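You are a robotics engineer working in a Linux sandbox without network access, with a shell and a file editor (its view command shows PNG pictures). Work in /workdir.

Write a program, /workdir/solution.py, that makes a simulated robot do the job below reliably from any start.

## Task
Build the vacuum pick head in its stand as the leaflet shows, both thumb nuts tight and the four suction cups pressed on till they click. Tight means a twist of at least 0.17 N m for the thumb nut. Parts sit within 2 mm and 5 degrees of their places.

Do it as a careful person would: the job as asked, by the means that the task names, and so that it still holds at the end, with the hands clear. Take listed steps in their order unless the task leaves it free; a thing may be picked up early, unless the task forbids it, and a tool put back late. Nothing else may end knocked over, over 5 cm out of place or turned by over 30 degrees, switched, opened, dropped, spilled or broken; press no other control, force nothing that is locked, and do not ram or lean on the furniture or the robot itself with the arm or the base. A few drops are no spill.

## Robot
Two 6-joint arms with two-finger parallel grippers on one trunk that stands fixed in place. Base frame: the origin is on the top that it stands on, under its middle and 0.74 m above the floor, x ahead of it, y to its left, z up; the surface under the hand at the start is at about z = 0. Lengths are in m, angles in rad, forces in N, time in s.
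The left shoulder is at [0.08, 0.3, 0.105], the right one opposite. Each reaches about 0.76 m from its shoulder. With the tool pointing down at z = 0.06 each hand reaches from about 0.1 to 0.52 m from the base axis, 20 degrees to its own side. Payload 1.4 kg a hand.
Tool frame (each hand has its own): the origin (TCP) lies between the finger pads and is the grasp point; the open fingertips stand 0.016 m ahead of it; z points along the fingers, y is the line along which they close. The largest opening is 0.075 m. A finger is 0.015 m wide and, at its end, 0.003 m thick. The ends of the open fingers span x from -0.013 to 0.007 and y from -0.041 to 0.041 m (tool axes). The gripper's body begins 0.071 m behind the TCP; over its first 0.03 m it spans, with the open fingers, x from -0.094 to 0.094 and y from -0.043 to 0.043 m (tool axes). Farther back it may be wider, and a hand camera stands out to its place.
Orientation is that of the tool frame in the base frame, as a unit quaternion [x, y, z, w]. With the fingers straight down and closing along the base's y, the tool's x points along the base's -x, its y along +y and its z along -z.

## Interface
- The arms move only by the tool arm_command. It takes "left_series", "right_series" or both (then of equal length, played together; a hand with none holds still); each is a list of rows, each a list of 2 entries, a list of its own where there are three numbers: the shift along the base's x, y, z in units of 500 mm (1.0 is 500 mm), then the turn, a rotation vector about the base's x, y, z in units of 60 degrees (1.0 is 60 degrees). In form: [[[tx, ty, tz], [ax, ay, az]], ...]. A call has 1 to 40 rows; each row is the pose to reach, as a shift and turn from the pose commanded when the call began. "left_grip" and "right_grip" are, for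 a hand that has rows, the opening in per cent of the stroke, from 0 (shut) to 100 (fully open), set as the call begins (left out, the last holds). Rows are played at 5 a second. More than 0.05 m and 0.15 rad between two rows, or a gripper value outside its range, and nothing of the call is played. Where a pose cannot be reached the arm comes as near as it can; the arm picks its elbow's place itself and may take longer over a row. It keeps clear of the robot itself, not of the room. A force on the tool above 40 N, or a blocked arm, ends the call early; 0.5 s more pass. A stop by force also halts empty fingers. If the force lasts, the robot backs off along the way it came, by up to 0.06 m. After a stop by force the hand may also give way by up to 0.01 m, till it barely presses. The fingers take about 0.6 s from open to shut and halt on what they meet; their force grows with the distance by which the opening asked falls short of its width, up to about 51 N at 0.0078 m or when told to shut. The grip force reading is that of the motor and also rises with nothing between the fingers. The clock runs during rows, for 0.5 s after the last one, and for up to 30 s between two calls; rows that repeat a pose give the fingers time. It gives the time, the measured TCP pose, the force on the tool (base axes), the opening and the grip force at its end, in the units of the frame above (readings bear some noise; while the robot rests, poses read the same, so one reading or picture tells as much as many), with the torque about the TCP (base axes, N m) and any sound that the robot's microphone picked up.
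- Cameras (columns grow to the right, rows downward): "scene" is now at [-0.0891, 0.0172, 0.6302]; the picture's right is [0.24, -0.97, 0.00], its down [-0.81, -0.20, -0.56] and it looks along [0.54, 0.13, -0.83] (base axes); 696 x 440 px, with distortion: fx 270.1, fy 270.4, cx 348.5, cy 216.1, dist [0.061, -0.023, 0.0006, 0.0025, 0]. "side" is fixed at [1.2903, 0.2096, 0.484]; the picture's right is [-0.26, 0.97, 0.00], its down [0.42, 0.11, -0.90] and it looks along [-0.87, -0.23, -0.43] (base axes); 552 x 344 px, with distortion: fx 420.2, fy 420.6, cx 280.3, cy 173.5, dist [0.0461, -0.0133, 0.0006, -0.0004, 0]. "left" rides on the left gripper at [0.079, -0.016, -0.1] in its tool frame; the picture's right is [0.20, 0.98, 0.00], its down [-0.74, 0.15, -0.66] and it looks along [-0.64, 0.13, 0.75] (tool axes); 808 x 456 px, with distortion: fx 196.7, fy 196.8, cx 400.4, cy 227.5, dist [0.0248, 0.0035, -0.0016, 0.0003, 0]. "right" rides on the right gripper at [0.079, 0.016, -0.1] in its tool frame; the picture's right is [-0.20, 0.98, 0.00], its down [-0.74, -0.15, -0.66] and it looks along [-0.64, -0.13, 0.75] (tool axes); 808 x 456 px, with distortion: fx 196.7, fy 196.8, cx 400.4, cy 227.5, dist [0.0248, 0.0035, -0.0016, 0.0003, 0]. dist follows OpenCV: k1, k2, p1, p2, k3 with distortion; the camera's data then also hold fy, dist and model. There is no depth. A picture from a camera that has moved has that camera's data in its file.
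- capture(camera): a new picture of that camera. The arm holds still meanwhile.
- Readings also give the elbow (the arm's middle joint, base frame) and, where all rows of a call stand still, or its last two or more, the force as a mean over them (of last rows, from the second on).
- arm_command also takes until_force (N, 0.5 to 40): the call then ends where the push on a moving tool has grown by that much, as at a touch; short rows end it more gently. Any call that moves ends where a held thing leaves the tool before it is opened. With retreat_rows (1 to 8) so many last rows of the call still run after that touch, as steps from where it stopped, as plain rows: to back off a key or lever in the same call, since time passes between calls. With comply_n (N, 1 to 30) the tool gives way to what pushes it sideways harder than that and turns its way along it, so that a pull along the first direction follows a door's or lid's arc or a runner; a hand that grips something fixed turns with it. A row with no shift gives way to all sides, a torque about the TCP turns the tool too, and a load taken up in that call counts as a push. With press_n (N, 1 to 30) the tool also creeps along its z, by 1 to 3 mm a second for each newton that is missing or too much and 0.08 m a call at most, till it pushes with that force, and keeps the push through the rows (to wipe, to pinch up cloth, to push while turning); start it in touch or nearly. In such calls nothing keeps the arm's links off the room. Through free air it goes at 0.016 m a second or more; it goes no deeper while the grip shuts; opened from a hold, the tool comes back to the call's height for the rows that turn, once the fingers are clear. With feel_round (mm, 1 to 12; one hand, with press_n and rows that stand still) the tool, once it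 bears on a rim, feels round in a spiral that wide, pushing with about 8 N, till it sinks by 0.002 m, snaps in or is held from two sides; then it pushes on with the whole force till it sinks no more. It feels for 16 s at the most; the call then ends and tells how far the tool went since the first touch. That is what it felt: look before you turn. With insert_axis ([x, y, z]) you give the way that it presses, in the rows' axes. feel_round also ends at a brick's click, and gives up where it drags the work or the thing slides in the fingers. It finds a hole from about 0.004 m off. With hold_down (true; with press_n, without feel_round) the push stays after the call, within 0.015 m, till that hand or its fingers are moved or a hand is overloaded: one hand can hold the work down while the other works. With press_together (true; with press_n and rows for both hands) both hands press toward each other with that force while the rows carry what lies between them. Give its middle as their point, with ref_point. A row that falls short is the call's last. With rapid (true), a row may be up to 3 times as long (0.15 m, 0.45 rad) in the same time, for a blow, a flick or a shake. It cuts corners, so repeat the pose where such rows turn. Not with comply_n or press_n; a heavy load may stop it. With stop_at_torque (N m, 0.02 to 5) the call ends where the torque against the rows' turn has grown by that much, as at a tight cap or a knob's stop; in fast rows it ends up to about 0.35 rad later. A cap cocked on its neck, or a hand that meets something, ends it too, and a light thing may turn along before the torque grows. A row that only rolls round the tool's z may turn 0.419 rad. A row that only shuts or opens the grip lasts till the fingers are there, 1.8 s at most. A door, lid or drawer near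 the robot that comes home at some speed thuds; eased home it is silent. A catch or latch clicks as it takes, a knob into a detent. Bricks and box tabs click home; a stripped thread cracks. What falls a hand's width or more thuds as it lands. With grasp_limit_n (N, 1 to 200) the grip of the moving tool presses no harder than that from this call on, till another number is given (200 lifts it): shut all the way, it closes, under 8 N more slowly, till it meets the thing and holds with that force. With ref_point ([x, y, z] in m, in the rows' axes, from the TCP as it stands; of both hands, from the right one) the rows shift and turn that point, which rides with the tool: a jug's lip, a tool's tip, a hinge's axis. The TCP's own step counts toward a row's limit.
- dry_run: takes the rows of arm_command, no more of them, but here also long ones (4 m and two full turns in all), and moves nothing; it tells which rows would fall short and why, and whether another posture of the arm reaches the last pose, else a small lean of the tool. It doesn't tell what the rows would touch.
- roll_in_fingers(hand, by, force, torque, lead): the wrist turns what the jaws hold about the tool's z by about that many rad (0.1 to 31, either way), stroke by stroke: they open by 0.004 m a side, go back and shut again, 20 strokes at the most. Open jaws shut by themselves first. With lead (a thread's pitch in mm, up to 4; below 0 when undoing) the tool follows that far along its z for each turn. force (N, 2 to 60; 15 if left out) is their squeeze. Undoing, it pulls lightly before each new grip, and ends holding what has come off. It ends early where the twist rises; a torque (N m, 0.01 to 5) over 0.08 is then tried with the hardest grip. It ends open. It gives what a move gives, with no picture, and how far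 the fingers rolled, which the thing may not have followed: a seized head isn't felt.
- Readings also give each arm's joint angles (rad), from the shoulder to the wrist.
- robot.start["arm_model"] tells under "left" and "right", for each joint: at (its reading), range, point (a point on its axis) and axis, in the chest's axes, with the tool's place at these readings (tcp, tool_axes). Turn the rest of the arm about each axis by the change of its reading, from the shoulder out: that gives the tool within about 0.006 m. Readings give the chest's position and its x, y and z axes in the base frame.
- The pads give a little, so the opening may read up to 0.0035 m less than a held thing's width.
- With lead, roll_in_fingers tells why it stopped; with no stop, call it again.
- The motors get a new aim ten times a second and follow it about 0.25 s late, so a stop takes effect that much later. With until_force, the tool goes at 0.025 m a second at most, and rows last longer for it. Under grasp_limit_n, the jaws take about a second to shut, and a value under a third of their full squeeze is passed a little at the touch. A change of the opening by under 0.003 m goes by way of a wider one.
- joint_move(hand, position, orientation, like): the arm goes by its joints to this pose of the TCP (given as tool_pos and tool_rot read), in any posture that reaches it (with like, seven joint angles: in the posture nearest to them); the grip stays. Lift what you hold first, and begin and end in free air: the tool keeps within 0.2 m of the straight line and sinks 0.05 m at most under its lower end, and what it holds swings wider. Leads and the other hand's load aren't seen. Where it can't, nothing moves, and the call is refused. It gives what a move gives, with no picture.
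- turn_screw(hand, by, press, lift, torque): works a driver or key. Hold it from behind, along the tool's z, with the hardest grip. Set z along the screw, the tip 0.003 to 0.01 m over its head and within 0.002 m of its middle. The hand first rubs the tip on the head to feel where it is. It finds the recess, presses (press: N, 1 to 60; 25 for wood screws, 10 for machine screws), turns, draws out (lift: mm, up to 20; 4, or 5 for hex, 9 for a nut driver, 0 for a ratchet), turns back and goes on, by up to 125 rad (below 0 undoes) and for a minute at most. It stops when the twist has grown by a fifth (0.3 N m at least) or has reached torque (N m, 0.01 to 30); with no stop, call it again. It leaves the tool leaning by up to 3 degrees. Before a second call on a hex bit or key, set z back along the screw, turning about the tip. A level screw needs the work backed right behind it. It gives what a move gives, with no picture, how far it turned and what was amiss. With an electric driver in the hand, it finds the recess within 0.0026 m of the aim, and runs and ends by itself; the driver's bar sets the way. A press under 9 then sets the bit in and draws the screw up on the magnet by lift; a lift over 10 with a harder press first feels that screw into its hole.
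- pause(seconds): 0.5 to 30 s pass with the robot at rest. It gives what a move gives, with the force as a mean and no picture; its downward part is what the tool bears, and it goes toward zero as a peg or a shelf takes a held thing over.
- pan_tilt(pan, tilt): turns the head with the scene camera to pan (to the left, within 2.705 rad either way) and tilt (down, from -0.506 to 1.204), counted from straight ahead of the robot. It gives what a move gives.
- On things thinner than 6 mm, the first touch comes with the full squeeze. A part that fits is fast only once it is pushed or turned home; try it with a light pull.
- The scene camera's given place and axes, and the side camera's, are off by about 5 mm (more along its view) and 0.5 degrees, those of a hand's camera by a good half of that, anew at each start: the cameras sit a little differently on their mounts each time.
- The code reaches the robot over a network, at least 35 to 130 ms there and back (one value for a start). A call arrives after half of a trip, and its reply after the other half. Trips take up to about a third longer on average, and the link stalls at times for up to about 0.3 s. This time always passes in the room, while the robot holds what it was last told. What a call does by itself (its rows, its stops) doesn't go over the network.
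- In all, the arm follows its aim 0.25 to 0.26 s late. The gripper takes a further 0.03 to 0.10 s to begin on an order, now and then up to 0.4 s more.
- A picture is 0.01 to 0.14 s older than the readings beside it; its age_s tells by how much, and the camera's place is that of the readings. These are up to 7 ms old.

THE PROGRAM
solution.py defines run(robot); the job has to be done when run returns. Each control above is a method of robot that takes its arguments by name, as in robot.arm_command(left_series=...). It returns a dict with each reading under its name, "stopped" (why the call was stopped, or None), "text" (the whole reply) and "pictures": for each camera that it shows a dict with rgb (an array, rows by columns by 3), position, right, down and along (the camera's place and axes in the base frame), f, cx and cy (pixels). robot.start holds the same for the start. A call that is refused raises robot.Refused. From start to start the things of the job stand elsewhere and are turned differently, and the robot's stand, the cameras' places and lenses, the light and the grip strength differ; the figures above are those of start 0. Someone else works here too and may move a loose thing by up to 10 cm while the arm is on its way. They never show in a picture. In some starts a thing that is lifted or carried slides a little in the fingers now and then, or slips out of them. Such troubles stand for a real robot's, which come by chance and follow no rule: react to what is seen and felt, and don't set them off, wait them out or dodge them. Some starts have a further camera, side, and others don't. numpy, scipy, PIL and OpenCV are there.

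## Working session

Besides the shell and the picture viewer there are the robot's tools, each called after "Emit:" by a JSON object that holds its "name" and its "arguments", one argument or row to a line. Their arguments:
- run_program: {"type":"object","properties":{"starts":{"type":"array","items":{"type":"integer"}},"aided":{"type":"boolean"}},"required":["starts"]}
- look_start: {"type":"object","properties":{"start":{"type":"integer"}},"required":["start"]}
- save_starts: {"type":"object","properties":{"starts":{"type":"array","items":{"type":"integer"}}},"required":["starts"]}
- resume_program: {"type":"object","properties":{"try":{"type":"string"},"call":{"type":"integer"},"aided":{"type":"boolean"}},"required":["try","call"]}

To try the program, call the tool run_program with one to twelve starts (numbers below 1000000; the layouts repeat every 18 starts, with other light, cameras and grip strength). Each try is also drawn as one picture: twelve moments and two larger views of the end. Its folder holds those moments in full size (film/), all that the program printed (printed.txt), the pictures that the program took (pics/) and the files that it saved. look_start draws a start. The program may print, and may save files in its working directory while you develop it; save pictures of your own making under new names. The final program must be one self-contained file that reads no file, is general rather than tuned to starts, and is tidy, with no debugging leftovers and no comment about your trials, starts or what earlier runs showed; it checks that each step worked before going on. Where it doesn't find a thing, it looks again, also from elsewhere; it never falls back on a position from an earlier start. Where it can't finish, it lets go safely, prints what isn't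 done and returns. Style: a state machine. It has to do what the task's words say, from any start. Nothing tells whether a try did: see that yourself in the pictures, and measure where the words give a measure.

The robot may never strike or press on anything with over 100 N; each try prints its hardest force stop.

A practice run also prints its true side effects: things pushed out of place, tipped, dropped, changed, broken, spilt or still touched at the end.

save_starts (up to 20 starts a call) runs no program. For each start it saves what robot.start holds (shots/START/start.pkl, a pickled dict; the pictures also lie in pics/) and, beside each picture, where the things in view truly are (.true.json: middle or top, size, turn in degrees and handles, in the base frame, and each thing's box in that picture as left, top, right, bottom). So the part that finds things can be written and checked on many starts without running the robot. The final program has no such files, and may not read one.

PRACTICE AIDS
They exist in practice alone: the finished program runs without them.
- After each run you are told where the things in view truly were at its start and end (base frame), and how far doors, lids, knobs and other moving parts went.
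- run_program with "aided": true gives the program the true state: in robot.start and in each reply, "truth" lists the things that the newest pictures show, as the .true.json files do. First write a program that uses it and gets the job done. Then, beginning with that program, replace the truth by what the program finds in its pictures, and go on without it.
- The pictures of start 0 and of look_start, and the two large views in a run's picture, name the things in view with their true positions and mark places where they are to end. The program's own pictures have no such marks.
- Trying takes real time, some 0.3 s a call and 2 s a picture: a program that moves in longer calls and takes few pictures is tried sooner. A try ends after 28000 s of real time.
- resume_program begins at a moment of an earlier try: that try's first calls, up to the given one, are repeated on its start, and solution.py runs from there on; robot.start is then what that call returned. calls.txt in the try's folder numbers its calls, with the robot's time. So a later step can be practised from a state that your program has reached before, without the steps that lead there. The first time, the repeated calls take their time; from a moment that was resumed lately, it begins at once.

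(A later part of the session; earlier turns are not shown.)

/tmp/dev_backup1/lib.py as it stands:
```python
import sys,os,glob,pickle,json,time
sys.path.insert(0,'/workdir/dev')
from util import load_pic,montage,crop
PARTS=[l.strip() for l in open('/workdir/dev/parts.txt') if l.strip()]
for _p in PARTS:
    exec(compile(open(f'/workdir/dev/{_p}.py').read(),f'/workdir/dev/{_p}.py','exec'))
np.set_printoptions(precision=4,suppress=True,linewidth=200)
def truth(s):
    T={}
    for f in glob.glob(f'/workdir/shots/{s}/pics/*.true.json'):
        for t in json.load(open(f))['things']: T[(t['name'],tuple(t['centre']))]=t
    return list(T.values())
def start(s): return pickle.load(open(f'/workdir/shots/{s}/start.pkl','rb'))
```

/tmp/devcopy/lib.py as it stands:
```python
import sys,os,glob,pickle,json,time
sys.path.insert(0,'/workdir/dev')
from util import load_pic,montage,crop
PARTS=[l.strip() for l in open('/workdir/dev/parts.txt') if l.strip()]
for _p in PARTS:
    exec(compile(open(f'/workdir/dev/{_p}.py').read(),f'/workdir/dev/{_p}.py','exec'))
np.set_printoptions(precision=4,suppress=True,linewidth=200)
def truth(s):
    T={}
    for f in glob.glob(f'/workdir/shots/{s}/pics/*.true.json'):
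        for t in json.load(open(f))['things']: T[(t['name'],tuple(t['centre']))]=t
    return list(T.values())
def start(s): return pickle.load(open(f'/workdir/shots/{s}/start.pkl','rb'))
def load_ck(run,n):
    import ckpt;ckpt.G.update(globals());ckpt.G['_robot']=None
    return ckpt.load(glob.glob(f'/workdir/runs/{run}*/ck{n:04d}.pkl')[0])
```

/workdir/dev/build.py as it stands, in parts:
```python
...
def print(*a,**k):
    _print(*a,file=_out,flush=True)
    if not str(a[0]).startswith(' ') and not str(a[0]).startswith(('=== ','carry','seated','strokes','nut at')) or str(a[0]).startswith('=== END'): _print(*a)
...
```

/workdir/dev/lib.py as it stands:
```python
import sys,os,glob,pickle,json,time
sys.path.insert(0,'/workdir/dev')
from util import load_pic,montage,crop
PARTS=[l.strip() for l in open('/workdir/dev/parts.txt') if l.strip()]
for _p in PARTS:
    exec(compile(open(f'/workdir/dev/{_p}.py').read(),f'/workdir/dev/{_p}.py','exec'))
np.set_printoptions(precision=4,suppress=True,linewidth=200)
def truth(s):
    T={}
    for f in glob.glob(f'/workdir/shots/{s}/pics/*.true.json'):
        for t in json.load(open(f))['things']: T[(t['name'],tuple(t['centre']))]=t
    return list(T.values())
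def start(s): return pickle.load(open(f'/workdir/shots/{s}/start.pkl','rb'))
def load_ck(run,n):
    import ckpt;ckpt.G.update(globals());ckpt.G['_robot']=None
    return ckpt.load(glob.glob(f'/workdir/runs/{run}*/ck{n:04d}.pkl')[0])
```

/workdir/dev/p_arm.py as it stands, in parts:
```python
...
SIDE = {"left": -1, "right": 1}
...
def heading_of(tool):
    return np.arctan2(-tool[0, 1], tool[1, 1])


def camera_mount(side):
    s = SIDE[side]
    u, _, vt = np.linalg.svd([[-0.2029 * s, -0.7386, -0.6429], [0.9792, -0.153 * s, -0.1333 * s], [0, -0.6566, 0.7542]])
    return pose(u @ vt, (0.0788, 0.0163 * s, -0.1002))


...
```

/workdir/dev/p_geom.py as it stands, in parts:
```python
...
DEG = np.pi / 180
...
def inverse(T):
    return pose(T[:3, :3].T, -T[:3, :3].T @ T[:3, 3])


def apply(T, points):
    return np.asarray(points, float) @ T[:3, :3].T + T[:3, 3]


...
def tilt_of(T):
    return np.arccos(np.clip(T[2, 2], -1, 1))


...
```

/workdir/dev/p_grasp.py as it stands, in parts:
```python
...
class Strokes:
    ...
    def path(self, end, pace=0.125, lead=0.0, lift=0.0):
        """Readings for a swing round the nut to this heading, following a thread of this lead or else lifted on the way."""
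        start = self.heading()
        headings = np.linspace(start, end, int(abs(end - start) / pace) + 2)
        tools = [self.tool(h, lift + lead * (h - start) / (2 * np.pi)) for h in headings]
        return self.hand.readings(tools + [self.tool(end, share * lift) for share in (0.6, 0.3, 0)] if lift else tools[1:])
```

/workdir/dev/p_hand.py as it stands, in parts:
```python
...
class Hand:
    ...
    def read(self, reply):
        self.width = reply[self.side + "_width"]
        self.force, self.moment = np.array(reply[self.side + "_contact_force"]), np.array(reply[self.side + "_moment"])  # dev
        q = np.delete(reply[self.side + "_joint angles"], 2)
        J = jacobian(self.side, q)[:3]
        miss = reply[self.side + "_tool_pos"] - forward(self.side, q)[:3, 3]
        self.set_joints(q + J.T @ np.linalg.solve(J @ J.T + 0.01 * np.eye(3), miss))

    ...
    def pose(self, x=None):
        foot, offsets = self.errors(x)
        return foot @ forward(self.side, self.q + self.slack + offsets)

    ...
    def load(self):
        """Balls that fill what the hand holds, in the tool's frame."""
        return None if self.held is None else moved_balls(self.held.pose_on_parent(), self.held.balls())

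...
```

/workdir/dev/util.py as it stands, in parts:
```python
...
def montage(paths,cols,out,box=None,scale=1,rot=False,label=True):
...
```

Emit:
{"name": "run_program", "arguments": {
  "starts": [246,247,248,249,250,251,252,253,254,255,256,258]
}}

```text
start 246: the program ran to its end; ended at 1098 s after 546 calls; force stops 0; side effects: none; picture: runs/030_start246/film.png
truly, at the start (base frame, m): vacuum bar middle [0.696, 0.339, 0.045], turned -122.0 degrees; keeper plate middle [0.448, 0.527, 0.018], turned -133.0 degrees; cup stem middle [0.406, 0.049, 0.036], turned -136.0 degrees; cup stem middle [0.37, 0.014, 0.036], turned -136.0 degrees; cup stem middle [0.334, -0.021, 0.036], turned -136.0 degrees; cup stem middle [0.298, -0.055, 0.036], turned -136.0 degrees; suction cup middle [0.279, 0.097, 0.021], turned -132.0 degrees; suction cup middle [0.246, 0.06, 0.021], turned -132.0 degrees; suction cup middle [0.212, 0.023, 0.021], turned -132.0 degrees; suction cup middle [0.178, -0.014, 0.021], turned -132.0 degrees; thumb nut middle [0.248, 0.168, 0.008], turned -31.0 degrees; thumb nut middle [0.162, 0.152, 0.008], turned -74.0 degrees; plate rest middle [0.448, 0.527, 0.007], turned -133.0 degrees; stem block middle [0.352, -0.003, 0.01], turned -136.0 degrees; bar rest middle [0.696, 0.339, 0.017], turned -122.0 degrees; peg board middle [0.229, 0.042, 0.008], turned -132.0 degrees
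truly, at the end (base frame, m): vacuum bar middle [0.399, 0.265, 0.056], turned -135.0 degrees; keeper plate middle [0.4, 0.265, 0.075], turned -136.0 degrees; cup stem middle [0.365, 0.231, 0.083], turned -103.0 degrees; cup stem middle [0.388, 0.254, 0.083], turned -100.0 degrees; cup stem middle [0.41, 0.276, 0.082], turned -95.0 degrees; cup stem middle [0.433, 0.298, 0.082], turned -92.0 degrees; suction cup middle [0.365, 0.231, 0.114], turned -64.0 degrees; suction cup middle [0.388, 0.254, 0.114], turned -70.0 degrees; suction cup middle [0.41, 0.276, 0.114], turned -57.0 degrees; suction cup middle [0.433, 0.298, 0.114], turned -65.0 degrees; thumb nut middle [0.337, 0.203, 0.087], turned -2.0 degrees; thumb nut middle [0.462, 0.327, 0.087], turned -94.0 degrees; stem block middle [0.351, -0.003, 0.01], turned -136.0 degrees; peg board middle [0.228, 0.044, 0.008], turned -132.0 degrees; leaflet middle [0.551, -0.059, 0.133], turned -124.0 degrees

start 247: the program ran to its end; ended at 1255 s after 561 calls; force stops 0; side effects: none; picture: runs/030_start247/film.png
truly, at the start (base frame, m): vacuum bar middle [0.364, 0.275, 0.045], turned -92.0 degrees; keeper plate middle [0.203, 0.397, 0.018], turned -77.0 degrees; cup stem middle [0.344, -0.183, 0.036], turned -104.0 degrees; cup stem middle [0.332, -0.231, 0.036], turned -104.0 degrees; cup stem middle [0.319, -0.28, 0.036], turned -104.0 degrees; cup stem middle [0.307, -0.328, 0.036], turned -104.0 degrees; suction cup middle [0.232, -0.136, 0.021], turned -94.0 degrees; suction cup middle [0.228, -0.185, 0.021], turned -94.0 degrees; suction cup middle [0.224, -0.235, 0.021], turned -94.0 degrees; suction cup middle [0.22, -0.285, 0.021], turned -94.0 degrees; thumb nut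 middle [0.097, -0.138, 0.008], turned 13.0 degrees; thumb nut middle [0.031, -0.143, 0.008], turned 9.0 degrees; bar rest middle [0.364, 0.275, 0.017], turned -92.0 degrees; stem block middle [0.325, -0.255, 0.01], turned -104.0 degrees; peg board middle [0.226, -0.21, 0.008], turned -94.0 degrees; plate rest middle [0.203, 0.397, 0.007], turned -77.0 degrees
truly, at the end (base frame, m): vacuum bar middle [0.195, 0.07, 0.056], turned 90.0 degrees; keeper plate middle [0.194, 0.07, 0.075], turned 90.0 degrees; cup stem middle [0.195, 0.022, 0.083], turned -39.0 degrees; cup stem middle [0.195, 0.054, 0.083], turned -30.0 degrees; cup stem middle [0.195, 0.086, 0.083], turned -26.0 degrees; cup stem middle [0.195, 0.118, 0.082], turned -13.0 degrees; suction cup middle [0.195, 0.022, 0.114], turned -31.0 degrees; suction cup middle [0.195, 0.054, 0.114], turned -109.0 degrees; suction cup middle [0.195, 0.086, 0.114], turned -91.0 degrees; suction cup middle [0.195, 0.118, 0.114], turned -119.0 degrees; thumb nut middle [0.195, -0.018, 0.087], turned 82.0 degrees; thumb nut middle [0.195, 0.158, 0.087], turned -21.0 degrees; peg board middle [0.228, -0.211, 0.008], turned -94.0 degrees; stem block middle [0.327, -0.255, 0.01], turned -104.0 degrees; plate rest middle [0.203, 0.397, 0.007], turned -77.0 degrees

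start 248: the program ran to its end; ended at 1237 s after 557 calls; force stops 0; side effects: none; picture: runs/030_start248/film.png
truly, at the start (base frame, m): vacuum bar middle [0.347, 0.26, 0.045], turned -65.0 degrees; keeper plate middle [0.162, 0.366, 0.018], turned -96.0 degrees; cup stem middle [0.345, -0.126, 0.036], turned -74.0 degrees; cup stem middle [0.359, -0.174, 0.036], turned -74.0 degrees; cup stem middle [0.373, -0.222, 0.036], turned -74.0 degrees; cup stem middle [0.387, -0.27, 0.036], turned -74.0 degrees; suction cup middle [0.264, -0.13, 0.021], turned -96.0 degrees; suction cup middle [0.259, -0.179, 0.021], turned -96.0 degrees; suction cup middle [0.255, -0.229, 0.021], turned -96.0 degrees; suction cup middle [0.25, -0.279, 0.021], turned -96.0 degrees; thumb nut middle [0.085, -0.177, 0.008], turned 4.0 degrees; thumb nut middle [0.169, -0.29, 0.008], turned 1.0 degrees; bar rest middle [0.347, 0.26, 0.017], turned -65.0 degrees; stem block middle [0.366, -0.198, 0.01], turned -74.0 degrees; peg board middle [0.257, -0.204, 0.008], turned -96.0 degrees; plate rest middle [0.162, 0.366, 0.007], turned -96.0 degrees
truly, at the end (base frame, m): vacuum bar middle [0.195, 0.07, 0.056], turned -90.0 degrees; keeper plate middle [0.194, 0.07, 0.075], turned 90.0 degrees; cup stem middle [0.195, 0.023, 0.083], turned -18.0 degrees; cup stem middle [0.195, 0.055, 0.083], turned -9.0 degrees; cup stem middle [0.195, 0.086, 0.083], turned -7.0 degrees; cup stem middle [0.195, 0.118, 0.082], turned -17.0 degrees; suction cup middle [0.195, 0.023, 0.114], turned -59.0 degrees; suction cup middle [0.195, 0.055, 0.114], turned -28.0 degrees; suction cup middle [0.195, 0.086, 0.114], turned -94.0 degrees; suction cup middle [0.195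, 0.118, 0.114], turned -90.0 degrees; thumb nut middle [0.195, 0.158, 0.087], turned -53.0 degrees; thumb nut middle [0.195, -0.018, 0.087], turned -14.0 degrees; peg board middle [0.255, -0.204, 0.008], turned -96.0 degrees; stem block middle [0.366, -0.198, 0.01], turned -74.0 degrees; plate rest middle [0.162, 0.366, 0.007], turned -96.0 degrees
bring: the nut isn't where it was thought to be

start 249: the program ran to its end; ended at 1111 s after 542 calls; force stops 0; side effects: none; picture: runs/030_start249/film.png
truly, at the start (base frame, m): vacuum bar middle [0.689, 0.465, 0.045], turned -154.0 degrees; keeper plate middle [0.526, 0.577, 0.018], turned -125.0 degrees; cup stem middle [0.43, 0.033, 0.036], turned -155.0 degrees; cup stem middle [0.384, 0.012, 0.036], turned -155.0 degrees; cup stem middle [0.339, -0.009, 0.036], turned -155.0 degrees; cup stem middle [0.294, -0.03, 0.036], turned -155.0 degrees; suction cup middle [0.256, 0.045, 0.021], turned -150.0 degrees; suction cup middle [0.212, 0.02, 0.021], turned -150.0 degrees; suction cup middle [0.169, -0.005, 0.021], turned -150.0 degrees; suction cup middle [0.126, -0.03, 0.021], turned -150.0 degrees; thumb nut middle [0.299, 0.125, 0.008], turned -44.0 degrees; thumb nut middle [0.072, 0.054, 0.008], turned -30.0 degrees; stem block middle [0.362, 0.002, 0.01], turned -155.0 degrees; plate rest middle [0.526, 0.577, 0.007], turned -125.0 degrees; bar rest middle [0.689, 0.465, 0.017], turned -154.0 degrees; peg board middle [0.191, 0.007, 0.008], turned -150.0 degrees
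truly, at the end (base frame, m): vacuum bar middle [0.399, 0.265, 0.056], turned -135.0 degrees; keeper plate middle [0.4, 0.265, 0.075], turned -136.0 degrees; cup stem middle [0.365, 0.232, 0.083], turned -103.0 degrees; cup stem middle [0.388, 0.254, 0.082], turned -113.0 degrees; cup stem middle [0.411, 0.276, 0.083], turned -102.0 degrees; cup stem middle [0.434, 0.298, 0.082], turned -102.0 degrees; suction cup middle [0.365, 0.232, 0.114], turned -62.0 degrees; suction cup middle [0.388, 0.254, 0.114], turned -68.0 degrees; suction cup middle [0.411, 0.276, 0.114], turned -65.0 degrees; suction cup middle [0.434, 0.298, 0.114], turned -79.0 degrees; thumb nut middle [0.462, 0.327, 0.087], turned -22.0 degrees; thumb nut middle [0.337, 0.203, 0.087], turned 79.0 degrees; peg board middle [0.191, 0.009, 0.008], turned -150.0 degrees; stem block middle [0.362, 0.002, 0.01], turned -155.0 degrees

start 250: the program ran to its end; ended at 1439 s after 710 calls; force stops 0; side effects: none; picture: runs/030_start250/film.png
truly, at the start (base frame, m): vacuum bar middle [0.776, 0.012, 0.045], turned 176.0 degrees; keeper plate middle [0.639, 0.191, 0.018], turned 153.0 degrees; cup stem middle [0.344, -0.021, 0.036], turned -161.0 degrees; cup stem middle [0.296, -0.037, 0.036], turned -161.0 degrees; cup stem middle [0.249, -0.053, 0.036], turned -161.0 degrees; cup stem middle [0.202, -0.07, 0.036], turned -161.0 degrees; suction cup middle [0.274, 0.082, 0.021], turned -174.0 degrees; suction cup middle [0.225, 0.077, 0.021], turned -174.0 degrees; suction cup middle [0.175, 0.072, 0.021], turned -174.0 degrees; suction cup middle [0.125, 0.066, 0.021], turned -174.0 degrees; thumb nut middle [0.295, 0.232, 0.008], turned -66.0 degrees; thumb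 nut middle [0.237, 0.158, 0.008], turned -89.0 degrees; plate rest middle [0.639, 0.191, 0.007], turned 153.0 degrees; leaflet middle [0.581, -0.233, 0.133], turned 179.0 degrees; stem block middle [0.273, -0.045, 0.01], turned -161.0 degrees; peg board middle [0.2, 0.074, 0.008], turned -174.0 degrees
truly, at the end (base frame, m): vacuum bar middle [0.47, 0.105, 0.056], turned 180.0 degrees; keeper plate middle [0.47, 0.106, 0.075], turned 180.0 degrees; cup stem middle [0.423, 0.106, 0.083], turned -130.0 degrees; cup stem middle [0.454, 0.106, 0.083], turned -133.0 degrees; cup stem middle [0.486, 0.105, 0.083], turned -124.0 degrees; cup stem middle [0.518, 0.106, 0.082], turned -116.0 degrees; suction cup middle [0.275, 0.084, 0.021], turned -174.0 degrees; suction cup middle [0.493, -0.066, 0.011], turned 144.0 degrees; suction cup middle [0.486, 0.105, 0.114], turned -165.0 degrees; suction cup middle [0.518, 0.106, 0.114], turned -152.0 degrees; thumb nut middle [0.558, 0.105, 0.087], turned -174.0 degrees; thumb nut middle [0.382, 0.105, 0.087], turned -33.0 degrees; stem block middle [0.273, -0.045, 0.01], turned -161.0 degrees; leaflet middle [0.581, -0.233, 0.133], turned 179.0 degrees; peg board middle [0.2, 0.076, 0.008], turned -174.0 degrees
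bring: the cup isn't where it was thought to be
release: the cup isn't where it was thought to be
approach: the cup isn't where it was thought to be
approach: the cup isn't where it was thought to be
approach: the cup isn't where it was thought to be
approach: the cup isn't where it was thought to be
approach: the cup isn't where it was thought to be
approach: the cup isn't where it was thought to be
approach: the cup isn't where it was thought to be
approach: the cup isn't where it was thought to be
Not done: 2 cup to fit

start 251: the program ran to its end; ended at 1193 s after 552 calls; force stops 0; side effects: none; picture: runs/030_start251/film.png
truly, at the start (base frame, m): vacuum bar middle [0.738, 0.375, 0.045], turned -111.0 degrees; keeper plate middle [0.429, 0.504, 0.018], turned -111.0 degrees; cup stem middle [0.365, 0.064, 0.036], turned -116.0 degrees; cup stem middle [0.344, 0.019, 0.036], turned -116.0 degrees; cup stem middle [0.322, -0.026, 0.036], turned -116.0 degrees; cup stem middle [0.3, -0.07, 0.036], turned -116.0 degrees; suction cup middle [0.283, 0.091, 0.021], turned -132.0 degrees; suction cup middle [0.249, 0.054, 0.021], turned -132.0 degrees; suction cup middle [0.216, 0.017, 0.021], turned -132.0 degrees; suction cup middle [0.183, -0.02, 0.021], turned -132.0 degrees; thumb nut middle [0.2, 0.107, 0.008], turned -85.0 degrees; thumb nut middle [0.172, 0.197, 0.008], turned -36.0 degrees; plate rest middle [0.429, 0.504, 0.007], turned -111.0 degrees; stem block middle [0.333, -0.003, 0.01], turned -116.0 degrees; peg board middle [0.233, 0.035, 0.008], turned -132.0 degrees; leaflet middle [0.578, -0.074, 0.133], turned -119.0 degrees
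truly, at the end (base frame, m): vacuum bar middle [0.399, 0.265, 0.056], turned -135.0 degrees; keeper plate middle [0.399, 0.266, 0.075], turned -135.0 degrees; cup stem middle [0.366, 0.232, 0.083], turned -42.0 degrees; cup stem middle [0.388, 0.254, 0.083], turned -30.0 degrees; cup stem middle [0.411, 0.276, 0.083], turned -28.0 degrees; cup stem middle [0.433, 0.299, 0.082], turned -58.0 degrees; suction cup middle [0.366, 0.232, 0.114], turned -51.0 degrees; suction cup middle [0.388, 0.254, 0.114], turned -46.0 degrees; suction cup middle [0.411, 0.276, 0.114], turned -34.0 degrees; suction cup middle [0.433, 0.299, 0.114], turned -61.0 degrees; thumb nut middle [0.337, 0.203, 0.087], turned 31.0 degrees; thumb nut middle [0.462, 0.327, 0.087], turned -97.0 degrees; stem block middle [0.333, -0.003, 0.01], turned -116.0 degrees; peg board middle [0.232, 0.037, 0.008], turned -132.0 degrees; leaflet middle [0.578, -0.074, 0.133], turned -119.0 degrees

start 252: the program ran to its end; ended at 1389 s after 697 calls; force stops 0; side effects: none; picture: runs/030_start252/film.png
truly, at the start (base frame, m): vacuum bar middle [0.77, 0.018, 0.045], turned -180.0 degrees; keeper plate middle [0.71, 0.205, 0.018], turned -144.0 degrees; cup stem middle [0.291, -0.096, 0.036], turned -160.0 degrees; cup stem middle [0.244, -0.113, 0.036], turned -160.0 degrees; cup stem middle [0.197, -0.13, 0.036], turned -160.0 degrees; cup stem middle [0.15, -0.147, 0.036], turned -160.0 degrees; suction cup middle [0.274, 0.011, 0.021], turned -167.0 degrees; suction cup middle [0.226, -0.001, 0.021], turned -167.0 degrees; suction cup middle [0.177, -0.012, 0.021], turned -167.0 degrees; suction cup middle [0.128, -0.023, 0.021], turned -167.0 degrees; thumb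 nut middle [0.312, 0.145, 0.008], turned -114.0 degrees; thumb nut middle [0.208, 0.099, 0.008], turned -52.0 degrees; stem block middle [0.221, -0.121, 0.01], turned -160.0 degrees; leaflet middle [0.595, -0.322, 0.133], turned 180.0 degrees; peg board middle [0.201, -0.006, 0.008], turned -167.0 degrees; plate rest middle [0.71, 0.205, 0.007], turned -144.0 degrees
truly, at the end (base frame, m): vacuum bar middle [0.52, 0.055, 0.056], turned 180.0 degrees; keeper plate middle [0.52, 0.056, 0.075], turned 180.0 degrees; cup stem middle [0.472, 0.055, 0.083], turned -131.0 degrees; cup stem middle [0.504, 0.055, 0.083], turned -124.0 degrees; cup stem middle [0.536, 0.055, 0.083], turned -115.0 degrees; cup stem middle [0.568, 0.055, 0.082], turned -101.0 degrees; suction cup middle [0.472, 0.055, 0.114], turned -135.0 degrees; suction cup middle [0.504, 0.055, 0.114], turned -134.0 degrees; suction cup middle [0.568, 0.055, 0.114], turned -123.0 degrees; suction cup middle [0.536, 0.055, 0.114], turned -85.0 degrees; thumb nut middle [0.432, 0.055, 0.087], turned -62.0 degrees; thumb nut middle [0.608, 0.055, 0.087], turned -52.0 degrees; stem block middle [0.221, -0.121, 0.01], turned -160.0 degrees; peg board middle [0.201, -0.005, 0.008], turned -167.0 degrees; leaflet middle [0.595, -0.322, 0.133], turned 180.0 degrees

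start 253: the program ran to its end; ended at 1575 s after 799 calls; force stops 0; side effects: none; picture: runs/030_start253/film.png
truly, at the start (base frame, m): vacuum bar middle [0.727, -0.02, 0.045], turned -165.0 degrees; keeper plate middle [0.807, 0.17, 0.018], turned -160.0 degrees; cup stem middle [0.254, -0.093, 0.036], turned -150.0 degrees; cup stem middle [0.211, -0.118, 0.036], turned -150.0 degrees; cup stem middle [0.167, -0.143, 0.036], turned -150.0 degrees; cup stem middle [0.124, -0.168, 0.036], turned -150.0 degrees; suction cup middle [0.335, 0.034, 0.021], turned -173.0 degrees; suction cup middle [0.285, 0.027, 0.021], turned -173.0 degrees; suction cup middle [0.236, 0.021, 0.021], turned -173.0 degrees; suction cup middle [0.186, 0.014, 0.021], turned -173.0 degrees; thumb nut middle [0.291, 0.145, 0.008], turned -79.0 degrees; thumb nut middle [0.244, 0.209, 0.008], turned -55.0 degrees; leaflet middle [0.621, -0.266, 0.133], turned 174.0 degrees; peg board middle [0.26, 0.024, 0.008], turned -173.0 degrees; stem block middle [0.189, -0.13, 0.01], turned -150.0 degrees; plate rest middle [0.807, 0.17, 0.007], turned -160.0 degrees
truly, at the end (base frame, m): vacuum bar middle [0.52, 0.055, 0.056], turned 180.0 degrees; keeper plate middle [0.52, 0.056, 0.075], turned 180.0 degrees; cup stem middle [0.504, 0.055, 0.083], turned -111.0 degrees; cup stem middle [0.536, 0.055, 0.083], turned -103.0 degrees; cup stem middle [0.567, 0.055, 0.082], turned -101.0 degrees; cup stem middle [0.472, 0.055, 0.083], turned -43.0 degrees; suction cup middle [0.472, 0.055, 0.114], turned -147.0 degrees; suction cup middle [0.504, 0.055, 0.114], turned -152.0 degrees; suction cup middle [0.536, 0.055, 0.114], turned -141.0 degrees; suction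 cup middle [0.567, 0.055, 0.114], turned -130.0 degrees; thumb nut middle [0.608, 0.055, 0.087], turned -141.0 degrees; thumb nut middle [0.432, 0.055, 0.087], turned -82.0 degrees; stem block middle [0.189, -0.13, 0.01], turned -150.0 degrees; peg board middle [0.26, 0.025, 0.008], turned -173.0 degrees; leaflet middle [0.621, -0.266, 0.133], turned 174.0 degrees

start 254: the program ran to its end; ended at 886 s after 471 calls; force stops 0; side effects: none; picture: runs/030_start254/film.png
truly, at the start (base frame, m): vacuum bar middle [0.7, 0.446, 0.045], turned -152.0 degrees; keeper plate middle [0.6, 0.55, 0.018], turned -97.0 degrees; cup stem middle [0.368, 0.058, 0.036], turned -120.0 degrees; cup stem middle [0.343, 0.014, 0.036], turned -120.0 degrees; cup stem middle [0.318, -0.029, 0.036], turned -120.0 degrees; cup stem middle [0.293, -0.072, 0.036], turned -120.0 degrees; suction cup middle [0.31, 0.102, 0.021], turned -137.0 degrees; suction cup middle [0.274, 0.067, 0.021], turned -137.0 degrees; suction cup middle [0.237, 0.033, 0.021], turned -137.0 degrees; suction cup middle [0.201, -0.001, 0.021], turned -137.0 degrees; thumb nut middle [0.122, 0.228, 0.008], turned -36.0 degrees; thumb nut middle [0.137, -0.027, 0.008], turned -67.0 degrees; peg board middle [0.255, 0.05, 0.008], turned -137.0 degrees; stem block middle [0.331, -0.007, 0.01], turned -120.0 degrees; plate rest middle [0.6, 0.55, 0.007], turned -97.0 degrees; bar rest middle [0.7, 0.446, 0.017], turned -152.0 degrees
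truly, at the end (base frame, m): vacuum bar middle [0.4, 0.265, 0.056], turned -135.0 degrees; keeper plate middle [0.399, 0.264, 0.075], turned -135.0 degrees; cup stem middle [0.366, 0.231, 0.083], turned -34.0 degrees; cup stem middle [0.389, 0.253, 0.083], turned -33.0 degrees; cup stem middle [0.411, 0.276, 0.083], turned -33.0 degrees; cup stem middle [0.433, 0.298, 0.083], turned -60.0 degrees; suction cup middle [0.31, 0.102, 0.021], turned -137.0 degrees; suction cup middle [0.274, 0.067, 0.021], turned -137.0 degrees; suction cup middle [0.237, 0.033, 0.021], turned -137.0 degrees; suction cup middle [0.201, -0.001, 0.021], turned -137.0 degrees; thumb nut middle [0.462, 0.327, 0.087], turned -39.0 degrees; thumb nut middle [0.337, 0.203, 0.088], turned 166.0 degrees; stem block middle [0.331, -0.007, 0.01], turned -120.0 degrees; peg board middle [0.255, 0.05, 0.008], turned -137.0 degrees
release: the nut isn't where it was thought to be
approach: the nut isn't where it was thought to be
approach: the nut isn't where it was thought to be
approach: the nut isn't where it was thought to be
approach: the nut isn't where it was thought to be
bring: the nut isn't where it was thought to be
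release: the nut isn't where it was thought to be
approach: the nut isn't where it was thought to be
approach: the nut isn't where it was thought to be
approach: the nut isn't where it was thought to be
Not done: 1 nut to fit, 4 cup to fit, 2 nut to tighten

start 255: the program ran to its end; ended at 1161 s after 537 calls; force stops 0; side effects: none; picture: runs/030_start255/film.png
truly, at the start (base frame, m): vacuum bar middle [0.654, 0.398, 0.045], turned -149.0 degrees; keeper plate middle [0.521, 0.525, 0.018], turned -113.0 degrees; cup stem middle [0.388, 0.082, 0.036], turned -118.0 degrees; cup stem middle [0.365, 0.038, 0.036], turned -118.0 degrees; cup stem middle [0.341, -0.006, 0.036], turned -118.0 degrees; cup stem middle [0.318, -0.051, 0.036], turned -118.0 degrees; suction cup middle [0.27, 0.085, 0.021], turned -141.0 degrees; suction cup middle [0.231, 0.053, 0.021], turned -141.0 degrees; suction cup middle [0.193, 0.021, 0.021], turned -141.0 degrees; suction cup middle [0.154, -0.01, 0.021], turned -141.0 degrees; thumb nut middle [0.13, 0.152, 0.008], turned -64.0 degrees; thumb nut middle [0.048, 0.134, 0.008], turned -30.0 degrees; plate rest middle [0.521, 0.525, 0.007], turned -113.0 degrees; bar rest middle [0.654, 0.398, 0.017], turned -149.0 degrees; stem block middle [0.353, 0.016, 0.01], turned -118.0 degrees; leaflet middle [0.639, 0.064, 0.133], turned -135.0 degrees
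truly, at the end (base frame, m): vacuum bar middle [0.4, 0.265, 0.056], turned -135.0 degrees; keeper plate middle [0.399, 0.266, 0.075], turned -135.0 degrees; cup stem middle [0.366, 0.232, 0.083], turned -48.0 degrees; cup stem middle [0.388, 0.254, 0.083], turned -35.0 degrees; cup stem middle [0.411, 0.277, 0.083], turned -24.0 degrees; cup stem middle [0.433, 0.299, 0.082], turned -64.0 degrees; suction cup middle [0.366, 0.232, 0.114], turned -57.0 degrees; suction cup middle [0.388, 0.254, 0.114], turned -52.0 degrees; suction cup middle [0.411, 0.277, 0.114], turned -39.0 degrees; suction cup middle [0.433, 0.299, 0.114], turned -67.0 degrees; thumb nut middle [0.462, 0.327, 0.087], turned -91.0 degrees; thumb nut middle [0.337, 0.203, 0.087], turned 55.0 degrees; peg board middle [0.212, 0.038, 0.008], turned -141.0 degrees; stem block middle [0.353, 0.015, 0.01], turned -118.0 degrees

start 256: the program ran to its end; ended at 1088 s after 514 calls; force stops 0; side effects: none; picture: runs/030_start256/film.png
truly, at the start (base frame, m): vacuum bar middle [0.629, 0.34, 0.045], turned -159.0 degrees; keeper plate middle [0.496, 0.544, 0.018], turned -156.0 degrees; cup stem middle [0.379, 0.061, 0.036], turned -140.0 degrees; cup stem middle [0.341, 0.029, 0.036], turned -140.0 degrees; cup stem middle [0.303, -0.004, 0.036], turned -140.0 degrees; cup stem middle [0.264, -0.036, 0.036], turned -140.0 degrees; suction cup middle [0.278, 0.124, 0.021], turned -124.0 degrees; suction cup middle [0.25, 0.082, 0.021], turned -124.0 degrees; suction cup middle [0.223, 0.041, 0.021], turned -124.0 degrees; suction cup middle [0.195, -0.001, 0.021], turned -124.0 degrees; thumb nut middle [0.217, 0.183, 0.008], turned -81.0 degrees; thumb nut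 middle [0.048, 0.138, 0.008], turned -29.0 degrees; bar rest middle [0.629, 0.34, 0.017], turned -159.0 degrees; plate rest middle [0.496, 0.544, 0.007], turned -156.0 degrees; peg board middle [0.237, 0.062, 0.008], turned -124.0 degrees; stem block middle [0.322, 0.013, 0.01], turned -140.0 degrees
truly, at the end (base frame, m): vacuum bar middle [0.399, 0.265, 0.056], turned -135.0 degrees; keeper plate middle [0.399, 0.266, 0.075], turned -135.0 degrees; cup stem middle [0.365, 0.232, 0.083], turned -106.0 degrees; cup stem middle [0.388, 0.254, 0.083], turned -55.0 degrees; cup stem middle [0.411, 0.277, 0.083], turned -63.0 degrees; cup stem middle [0.433, 0.299, 0.082], turned -91.0 degrees; suction cup middle [0.365, 0.232, 0.114], turned -59.0 degrees; suction cup middle [0.388, 0.254, 0.114], turned -43.0 degrees; suction cup middle [0.411, 0.277, 0.114], turned -29.0 degrees; suction cup middle [0.433, 0.299, 0.114], turned -57.0 degrees; thumb nut middle [0.462, 0.327, 0.087], turned -144.0 degrees; thumb nut middle [0.337, 0.203, 0.087], turned 24.0 degrees; stem block middle [0.322, 0.012, 0.01], turned -140.0 degrees; peg board middle [0.237, 0.063, 0.008], turned -124.0 degrees

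start 258: the simulator could not run this start; take another
```

```bash
cd /workdir/dev; cat replay.py; ls /workdir/runs/030_start254; ls /workdir/runs/030_start254/pics | wc -l; ls /workdir/runs/030_start254/pics | tail -5; sed -n '330,345p' /workdir/runs/030_start254/calls.txt | cut -c1-300; cat /workdir/runs/030_start254/pics/$(ls /workdir/runs/030_start254/pics | grep json | tail -1) | head -c 1200
```

```text
# replays logged replies and pictures from a checkpoint:  replay.py RUN_startN CALL [states]
exec(open('/workdir/dev/lib.py').read())
import resource
class End(Exception): pass
class Replay:
    Refused=KeyError
    def __init__(s,run,n):
        s.d=glob.glob(f'/workdir/runs/{run}*')[0];s.L=pickle.load(open(s.d+'/log.pkl','rb'));s.n=n;s.truth=None;s.t=0
        s.pics=[f for f in sorted(glob.glob(s.d+'/pics/*.png')) if not os.path.basename(f).startswith('000')]
        s.first=s.L[0][0];s.pic={l[0]:f for l,f in zip([l for l in s.L if l[1]=='capture'],s.pics)}
    def __getattr__(s,name):
        def f(**k):
            s.n+=1
            if s.n-s.first>=len(s.L) or s.L[s.n-s.first][1]!=name: raise End(f'{s.n} {name}')
            rep=dict(s.L[s.n-s.first][3]);s.t=rep.get('time',s.t)
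            if name=='capture': rep['pictures']={k['camera']:load_pic(s.pic[s.n])}
            return rep
        return f
def open_run(run,n,verbose=False,overlay=False):
    import ckpt;r=Replay(run,n);ckpt.G.update(globals());ckpt.G['_robot']=r
    return (r,*ckpt.load(f'{r.d}/ck{n:04d}.pkl'))
def traced(overlay=True):
    g=globals();g['_RESUME']=g['_STOP']=g['_HOOK']=None;g['_OVERLAY']=overlay
    exec(open('/workdir/dev/dev_tail.py').read(),g)
if __name__=='__main__' and sys.argv[0].endswith('replay.py'):
    import cProfile,pstats
    r,job,state=open_run(sys.argv[1],int(sys.argv[2]));print('rss',resource.getrusage(0).ru_maxrss//1024)
    pr=cProfile.Profile();t=time.process_time();pr.enable()
    try:
        for _ in range(int(sys.argv[3])):
            print('==',state,r.n,round(time.process_time()-t,1),resource.getrusage(0).ru_maxrss//1024);state=job.step(state)
    except End as e: print('diverged',e)
    pr.disable();print('cpu',time.process_time()-t,'rss',resource.getrusage(0).ru_maxrss//1024)
    pstats.Stats(pr).sort_stats('tottime').print_stats(14)
calls.txt
film
film.png
pics
printed.txt
solution.py
310
509_left.png
514_scene.json
514_scene.png
516_left.json
516_left.png
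330 604.6 s arm_command
331 605.6 s arm_command
332 607.7 s arm_command
333 613.6 s arm_command
334 613.6 s capture
335 621.5 s arm_command
336 621.6 s capture
337 622.8 s arm_command
338 623.8 s arm_command
339 630.2 s arm_command
340 630.2 s capture
341 638.8 s arm_command
342 638.9 s capture
343 640.1 s arm_command
344 641.1 s arm_command
345 647.9 s arm_command
{"position": [0.3961, 0.4451, 0.154], "right": [0.8705, 0.4838, -0.0903], "down": [0.0018, 0.1803, 0.9836], "along": [0.4921, -0.8564, 0.1561], "f": 196.7, "cx": 400.4, "cy": 227.5, "fy": 196.8, "dist": [0.0248, 0.0035, -0.0016, 0.0003, 0], "model": "radial", "age_s": 0.082}
```

```bash
cd /workdir/dev; ls /workdir/runs/030_start254/pics | grep png | tail -45 | tr '\n' ' '; echo;  ls /workdir/runs/030_start250/pics | grep png | tail -45 | tr '\n' ' '; cat util.py
```

```text
377_scene.png 379_left.png 383_scene.png 385_left.png 389_scene.png 392_left.png 394_left.png 399_scene.png 401_left.png 403_left.png 407_left.png 412_scene.png 414_left.png 416_left.png 419_left.png 422_left.png 424_left.png 426_left.png 428_left.png 430_left.png 433_left.png 435_left.png 443_left.png 446_left.png 448_left.png 450_left.png 452_left.png 454_left.png 458_left.png 462_left.png 468_left.png 470_left.png 472_left.png 474_left.png 476_left.png 487_left.png 490_left.png 492_left.png 499_scene.png 501_left.png 505_scene.png 507_left.png 509_left.png 514_scene.png 516_left.png 
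652_left.png 654_left.png 656_left.png 658_left.png 660_left.png 662_left.png 666_left.png 669_left.png 671_left.png 674_left.png 676_left.png 678_left.png 680_left.png 682_left.png 684_left.png 686_left.png 688_left.png 692_left.png 695_left.png 697_left.png 699_left.png 701_left.png 703_left.png 705_left.png 707_left.png 709_left.png 712_left.png 714_left.png 719_scene.png 721_left.png 725_scene.png 727_left.png 731_scene.png 733_right.png 735_right.png 739_scene.png 741_left.png 745_scene.png 747_right.png 751_scene.png 753_left.png 757_scene.png 760_left.png 765_scene.png 768_left.png import numpy as np, cv2, json, pickle, os
from PIL import Image
from scipy.spatial.transform import Rotation as Rot
def load_pic(path):
    j=json.load(open(path.replace('.png','.json')))
    p={k:(np.array(v) if isinstance(v,list) else v) for k,v in j.items()}
    p['rgb']=np.array(Image.open(path).convert('RGB'))
    return p
def K_of(p): return np.array([[p['f'],0,p['cx']],[0,p.get('fy',p['f']),p['cy']],[0,0,1.]])
def R_of(p): return np.column_stack([p['right'],p['down'],p['along']])
def rays(p,uv):
    uv=np.asarray(uv,float).reshape(-1,1,2)
    n=cv2.undistortPoints(uv,K_of(p),np.array(p['dist'],float)).reshape(-1,2)
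    return np.c_[n,np.ones(len(n))]@R_of(p).T
def back(p,uv,z):
    d=rays(p,uv); o=np.array(p['position'])
    return o+d*((z-o[2])/d[:,2])[:,None]
def crop(path,box,scale,out,rot=False):
    im=Image.open(path).convert('RGB').crop(box)
    im=im.resize((int(im.width*scale),int(im.height*scale)),Image.BICUBIC)
    if rot: im=im.rotate(180)
    im.save(out)
def montage(paths,cols,out,box=None,scale=1,rot=False,label=True):
    from PIL import ImageDraw
    ims=[]
    for p in paths:
        im=Image.open(p).convert('RGB') if isinstance(p,str) else Image.fromarray(p)
        if box: im=im.crop(box)
        if scale!=1: im=im.resize((int(im.width*scale),int(im.height*scale)),Image.BICUBIC)
        if rot: im=im.rotate(180)
        if label and isinstance(p,str): ImageDraw.Draw(im).text((3,3),os.path.basename(p),fill=(255,255,0))
        ims.append(im)
    W=max(i.width for i in ims);H=max(i.height for i in ims)
    m=Image.new('RGB',(W*cols,H*((len(ims)+cols-1)//cols)))
    for i,im in enumerate(ims): m.paste(im,((i%cols)*W,(i//cols)*H))
    m.save(out)
```

```bash
cd /workdir/dev; cat > mon.py <<'E'
# mon.py RUN FROM TO [cols] : hand pictures, cropped round the fingertips
from util import *
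import sys,glob
P=[p for p in sorted(glob.glob(f'/workdir/runs/{sys.argv[1]}/pics/*.png')) if int(sys.argv[2])<=int(os.path.basename(p).split('_')[0])<=int(sys.argv[3]) and 'scene' not in p]
print(len(P));montage(P,int(sys.argv[4]) if len(sys.argv)>4 else 5,'/tmp/a.png',(320,130,480,270),2,True)
E
ls /workdir/runs/030_start254/pics | grep png | tail -62 | head -18 | tr '\n' ' '; python3 mon.py 030_start254 352 424
```

```text
299_left.png 308_left.png 316_left.png 325_left.png 333_left.png 337_left.png 339_left.png 342_left.png 345_left.png 348_left.png 350_left.png 353_left.png 355_left.png 357_left.png 367_left.png 370_left.png 372_left.png 377_scene.png 18
```

View /tmp/a.png

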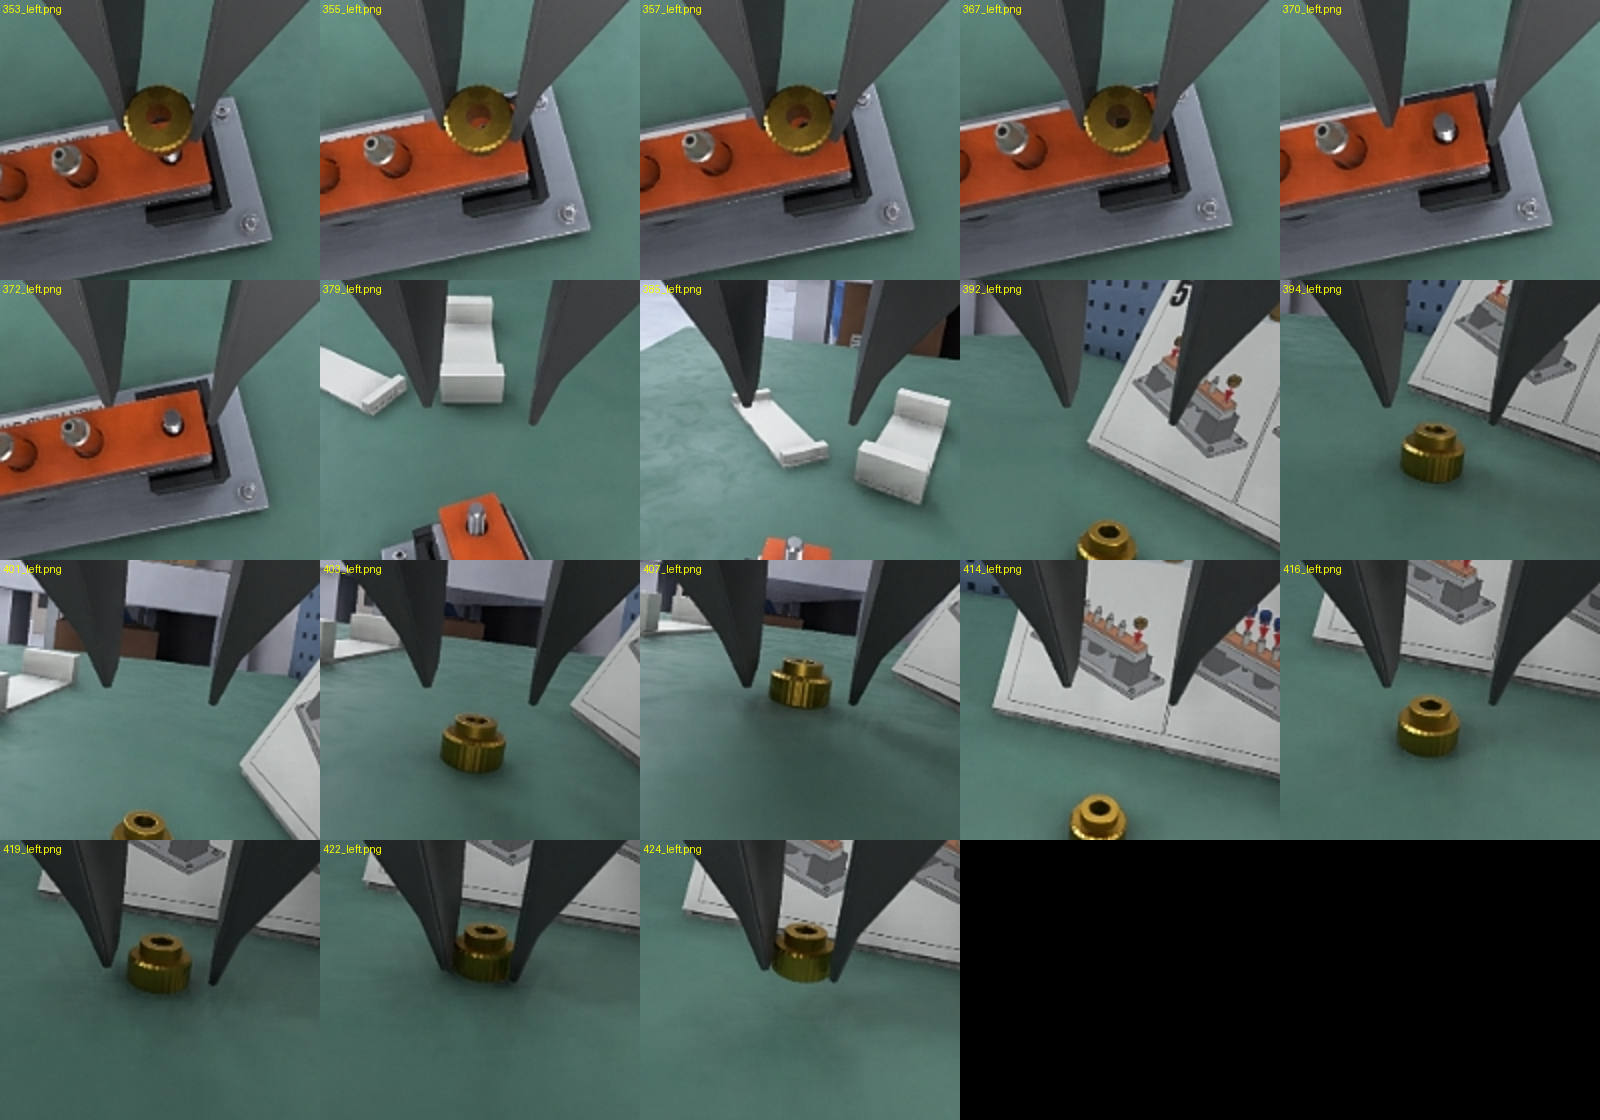

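```bash
cd /workdir/dev; cat > campos.py <<'E'
exec(open('lib.py').read())
for p in sorted(glob.glob(f'/workdir/runs/{sys.argv[1]}/pics/*.json')):
    n,side=os.path.basename(p)[:-5].split('_')[:2]
    if side in SIDE and int(sys.argv[2])<=int(n)<=int(sys.argv[3]):
        j=json.load(open(p));T=pose(np.column_stack([j['right'],j['down'],j['along']]),j['position'])@inverse(camera_mount(side))
        print(n,side[0],(apply(T,(0,0,.014))*1000).round(1),round(heading_of(T)/DEG),round(180-tilt_of(T)/DEG))
E
python3 campos.py 030_start254 337 372; python3 mon.py 030_start250 684 735; cp /tmp/a.png /tmp/b.png; python3 - <<'E'
from util import *
montage([f'/workdir/runs/030_start254/pics/{n}_left.png' for n in (357,367,370)],3,'/tmp/a.png',(330,170,430,260),5,True)
E
```

```text
337 l [336.9 197.2 107.5] -116 4
339 l [154.3 222.6  68. ] -5 19
342 l [130.4 225.   26.9] -5 19
345 l [120.  223.    5.6] -5 19
348 l [120.8 225.9   4.3] -5 19
350 l [134.4 226.1  28.6] -5 19
353 l [457.9 329.3 116. ] 113 19
355 l [460.3 325.1 108.7] 112 20
357 l [460.1 324.2 105.5] 112 20
367 l [461.  324.4  97. ] 112 20
370 l [461.2 324.2  98.8] 112 21
372 l [459.6 322.7 123.2] 112 21
18
```

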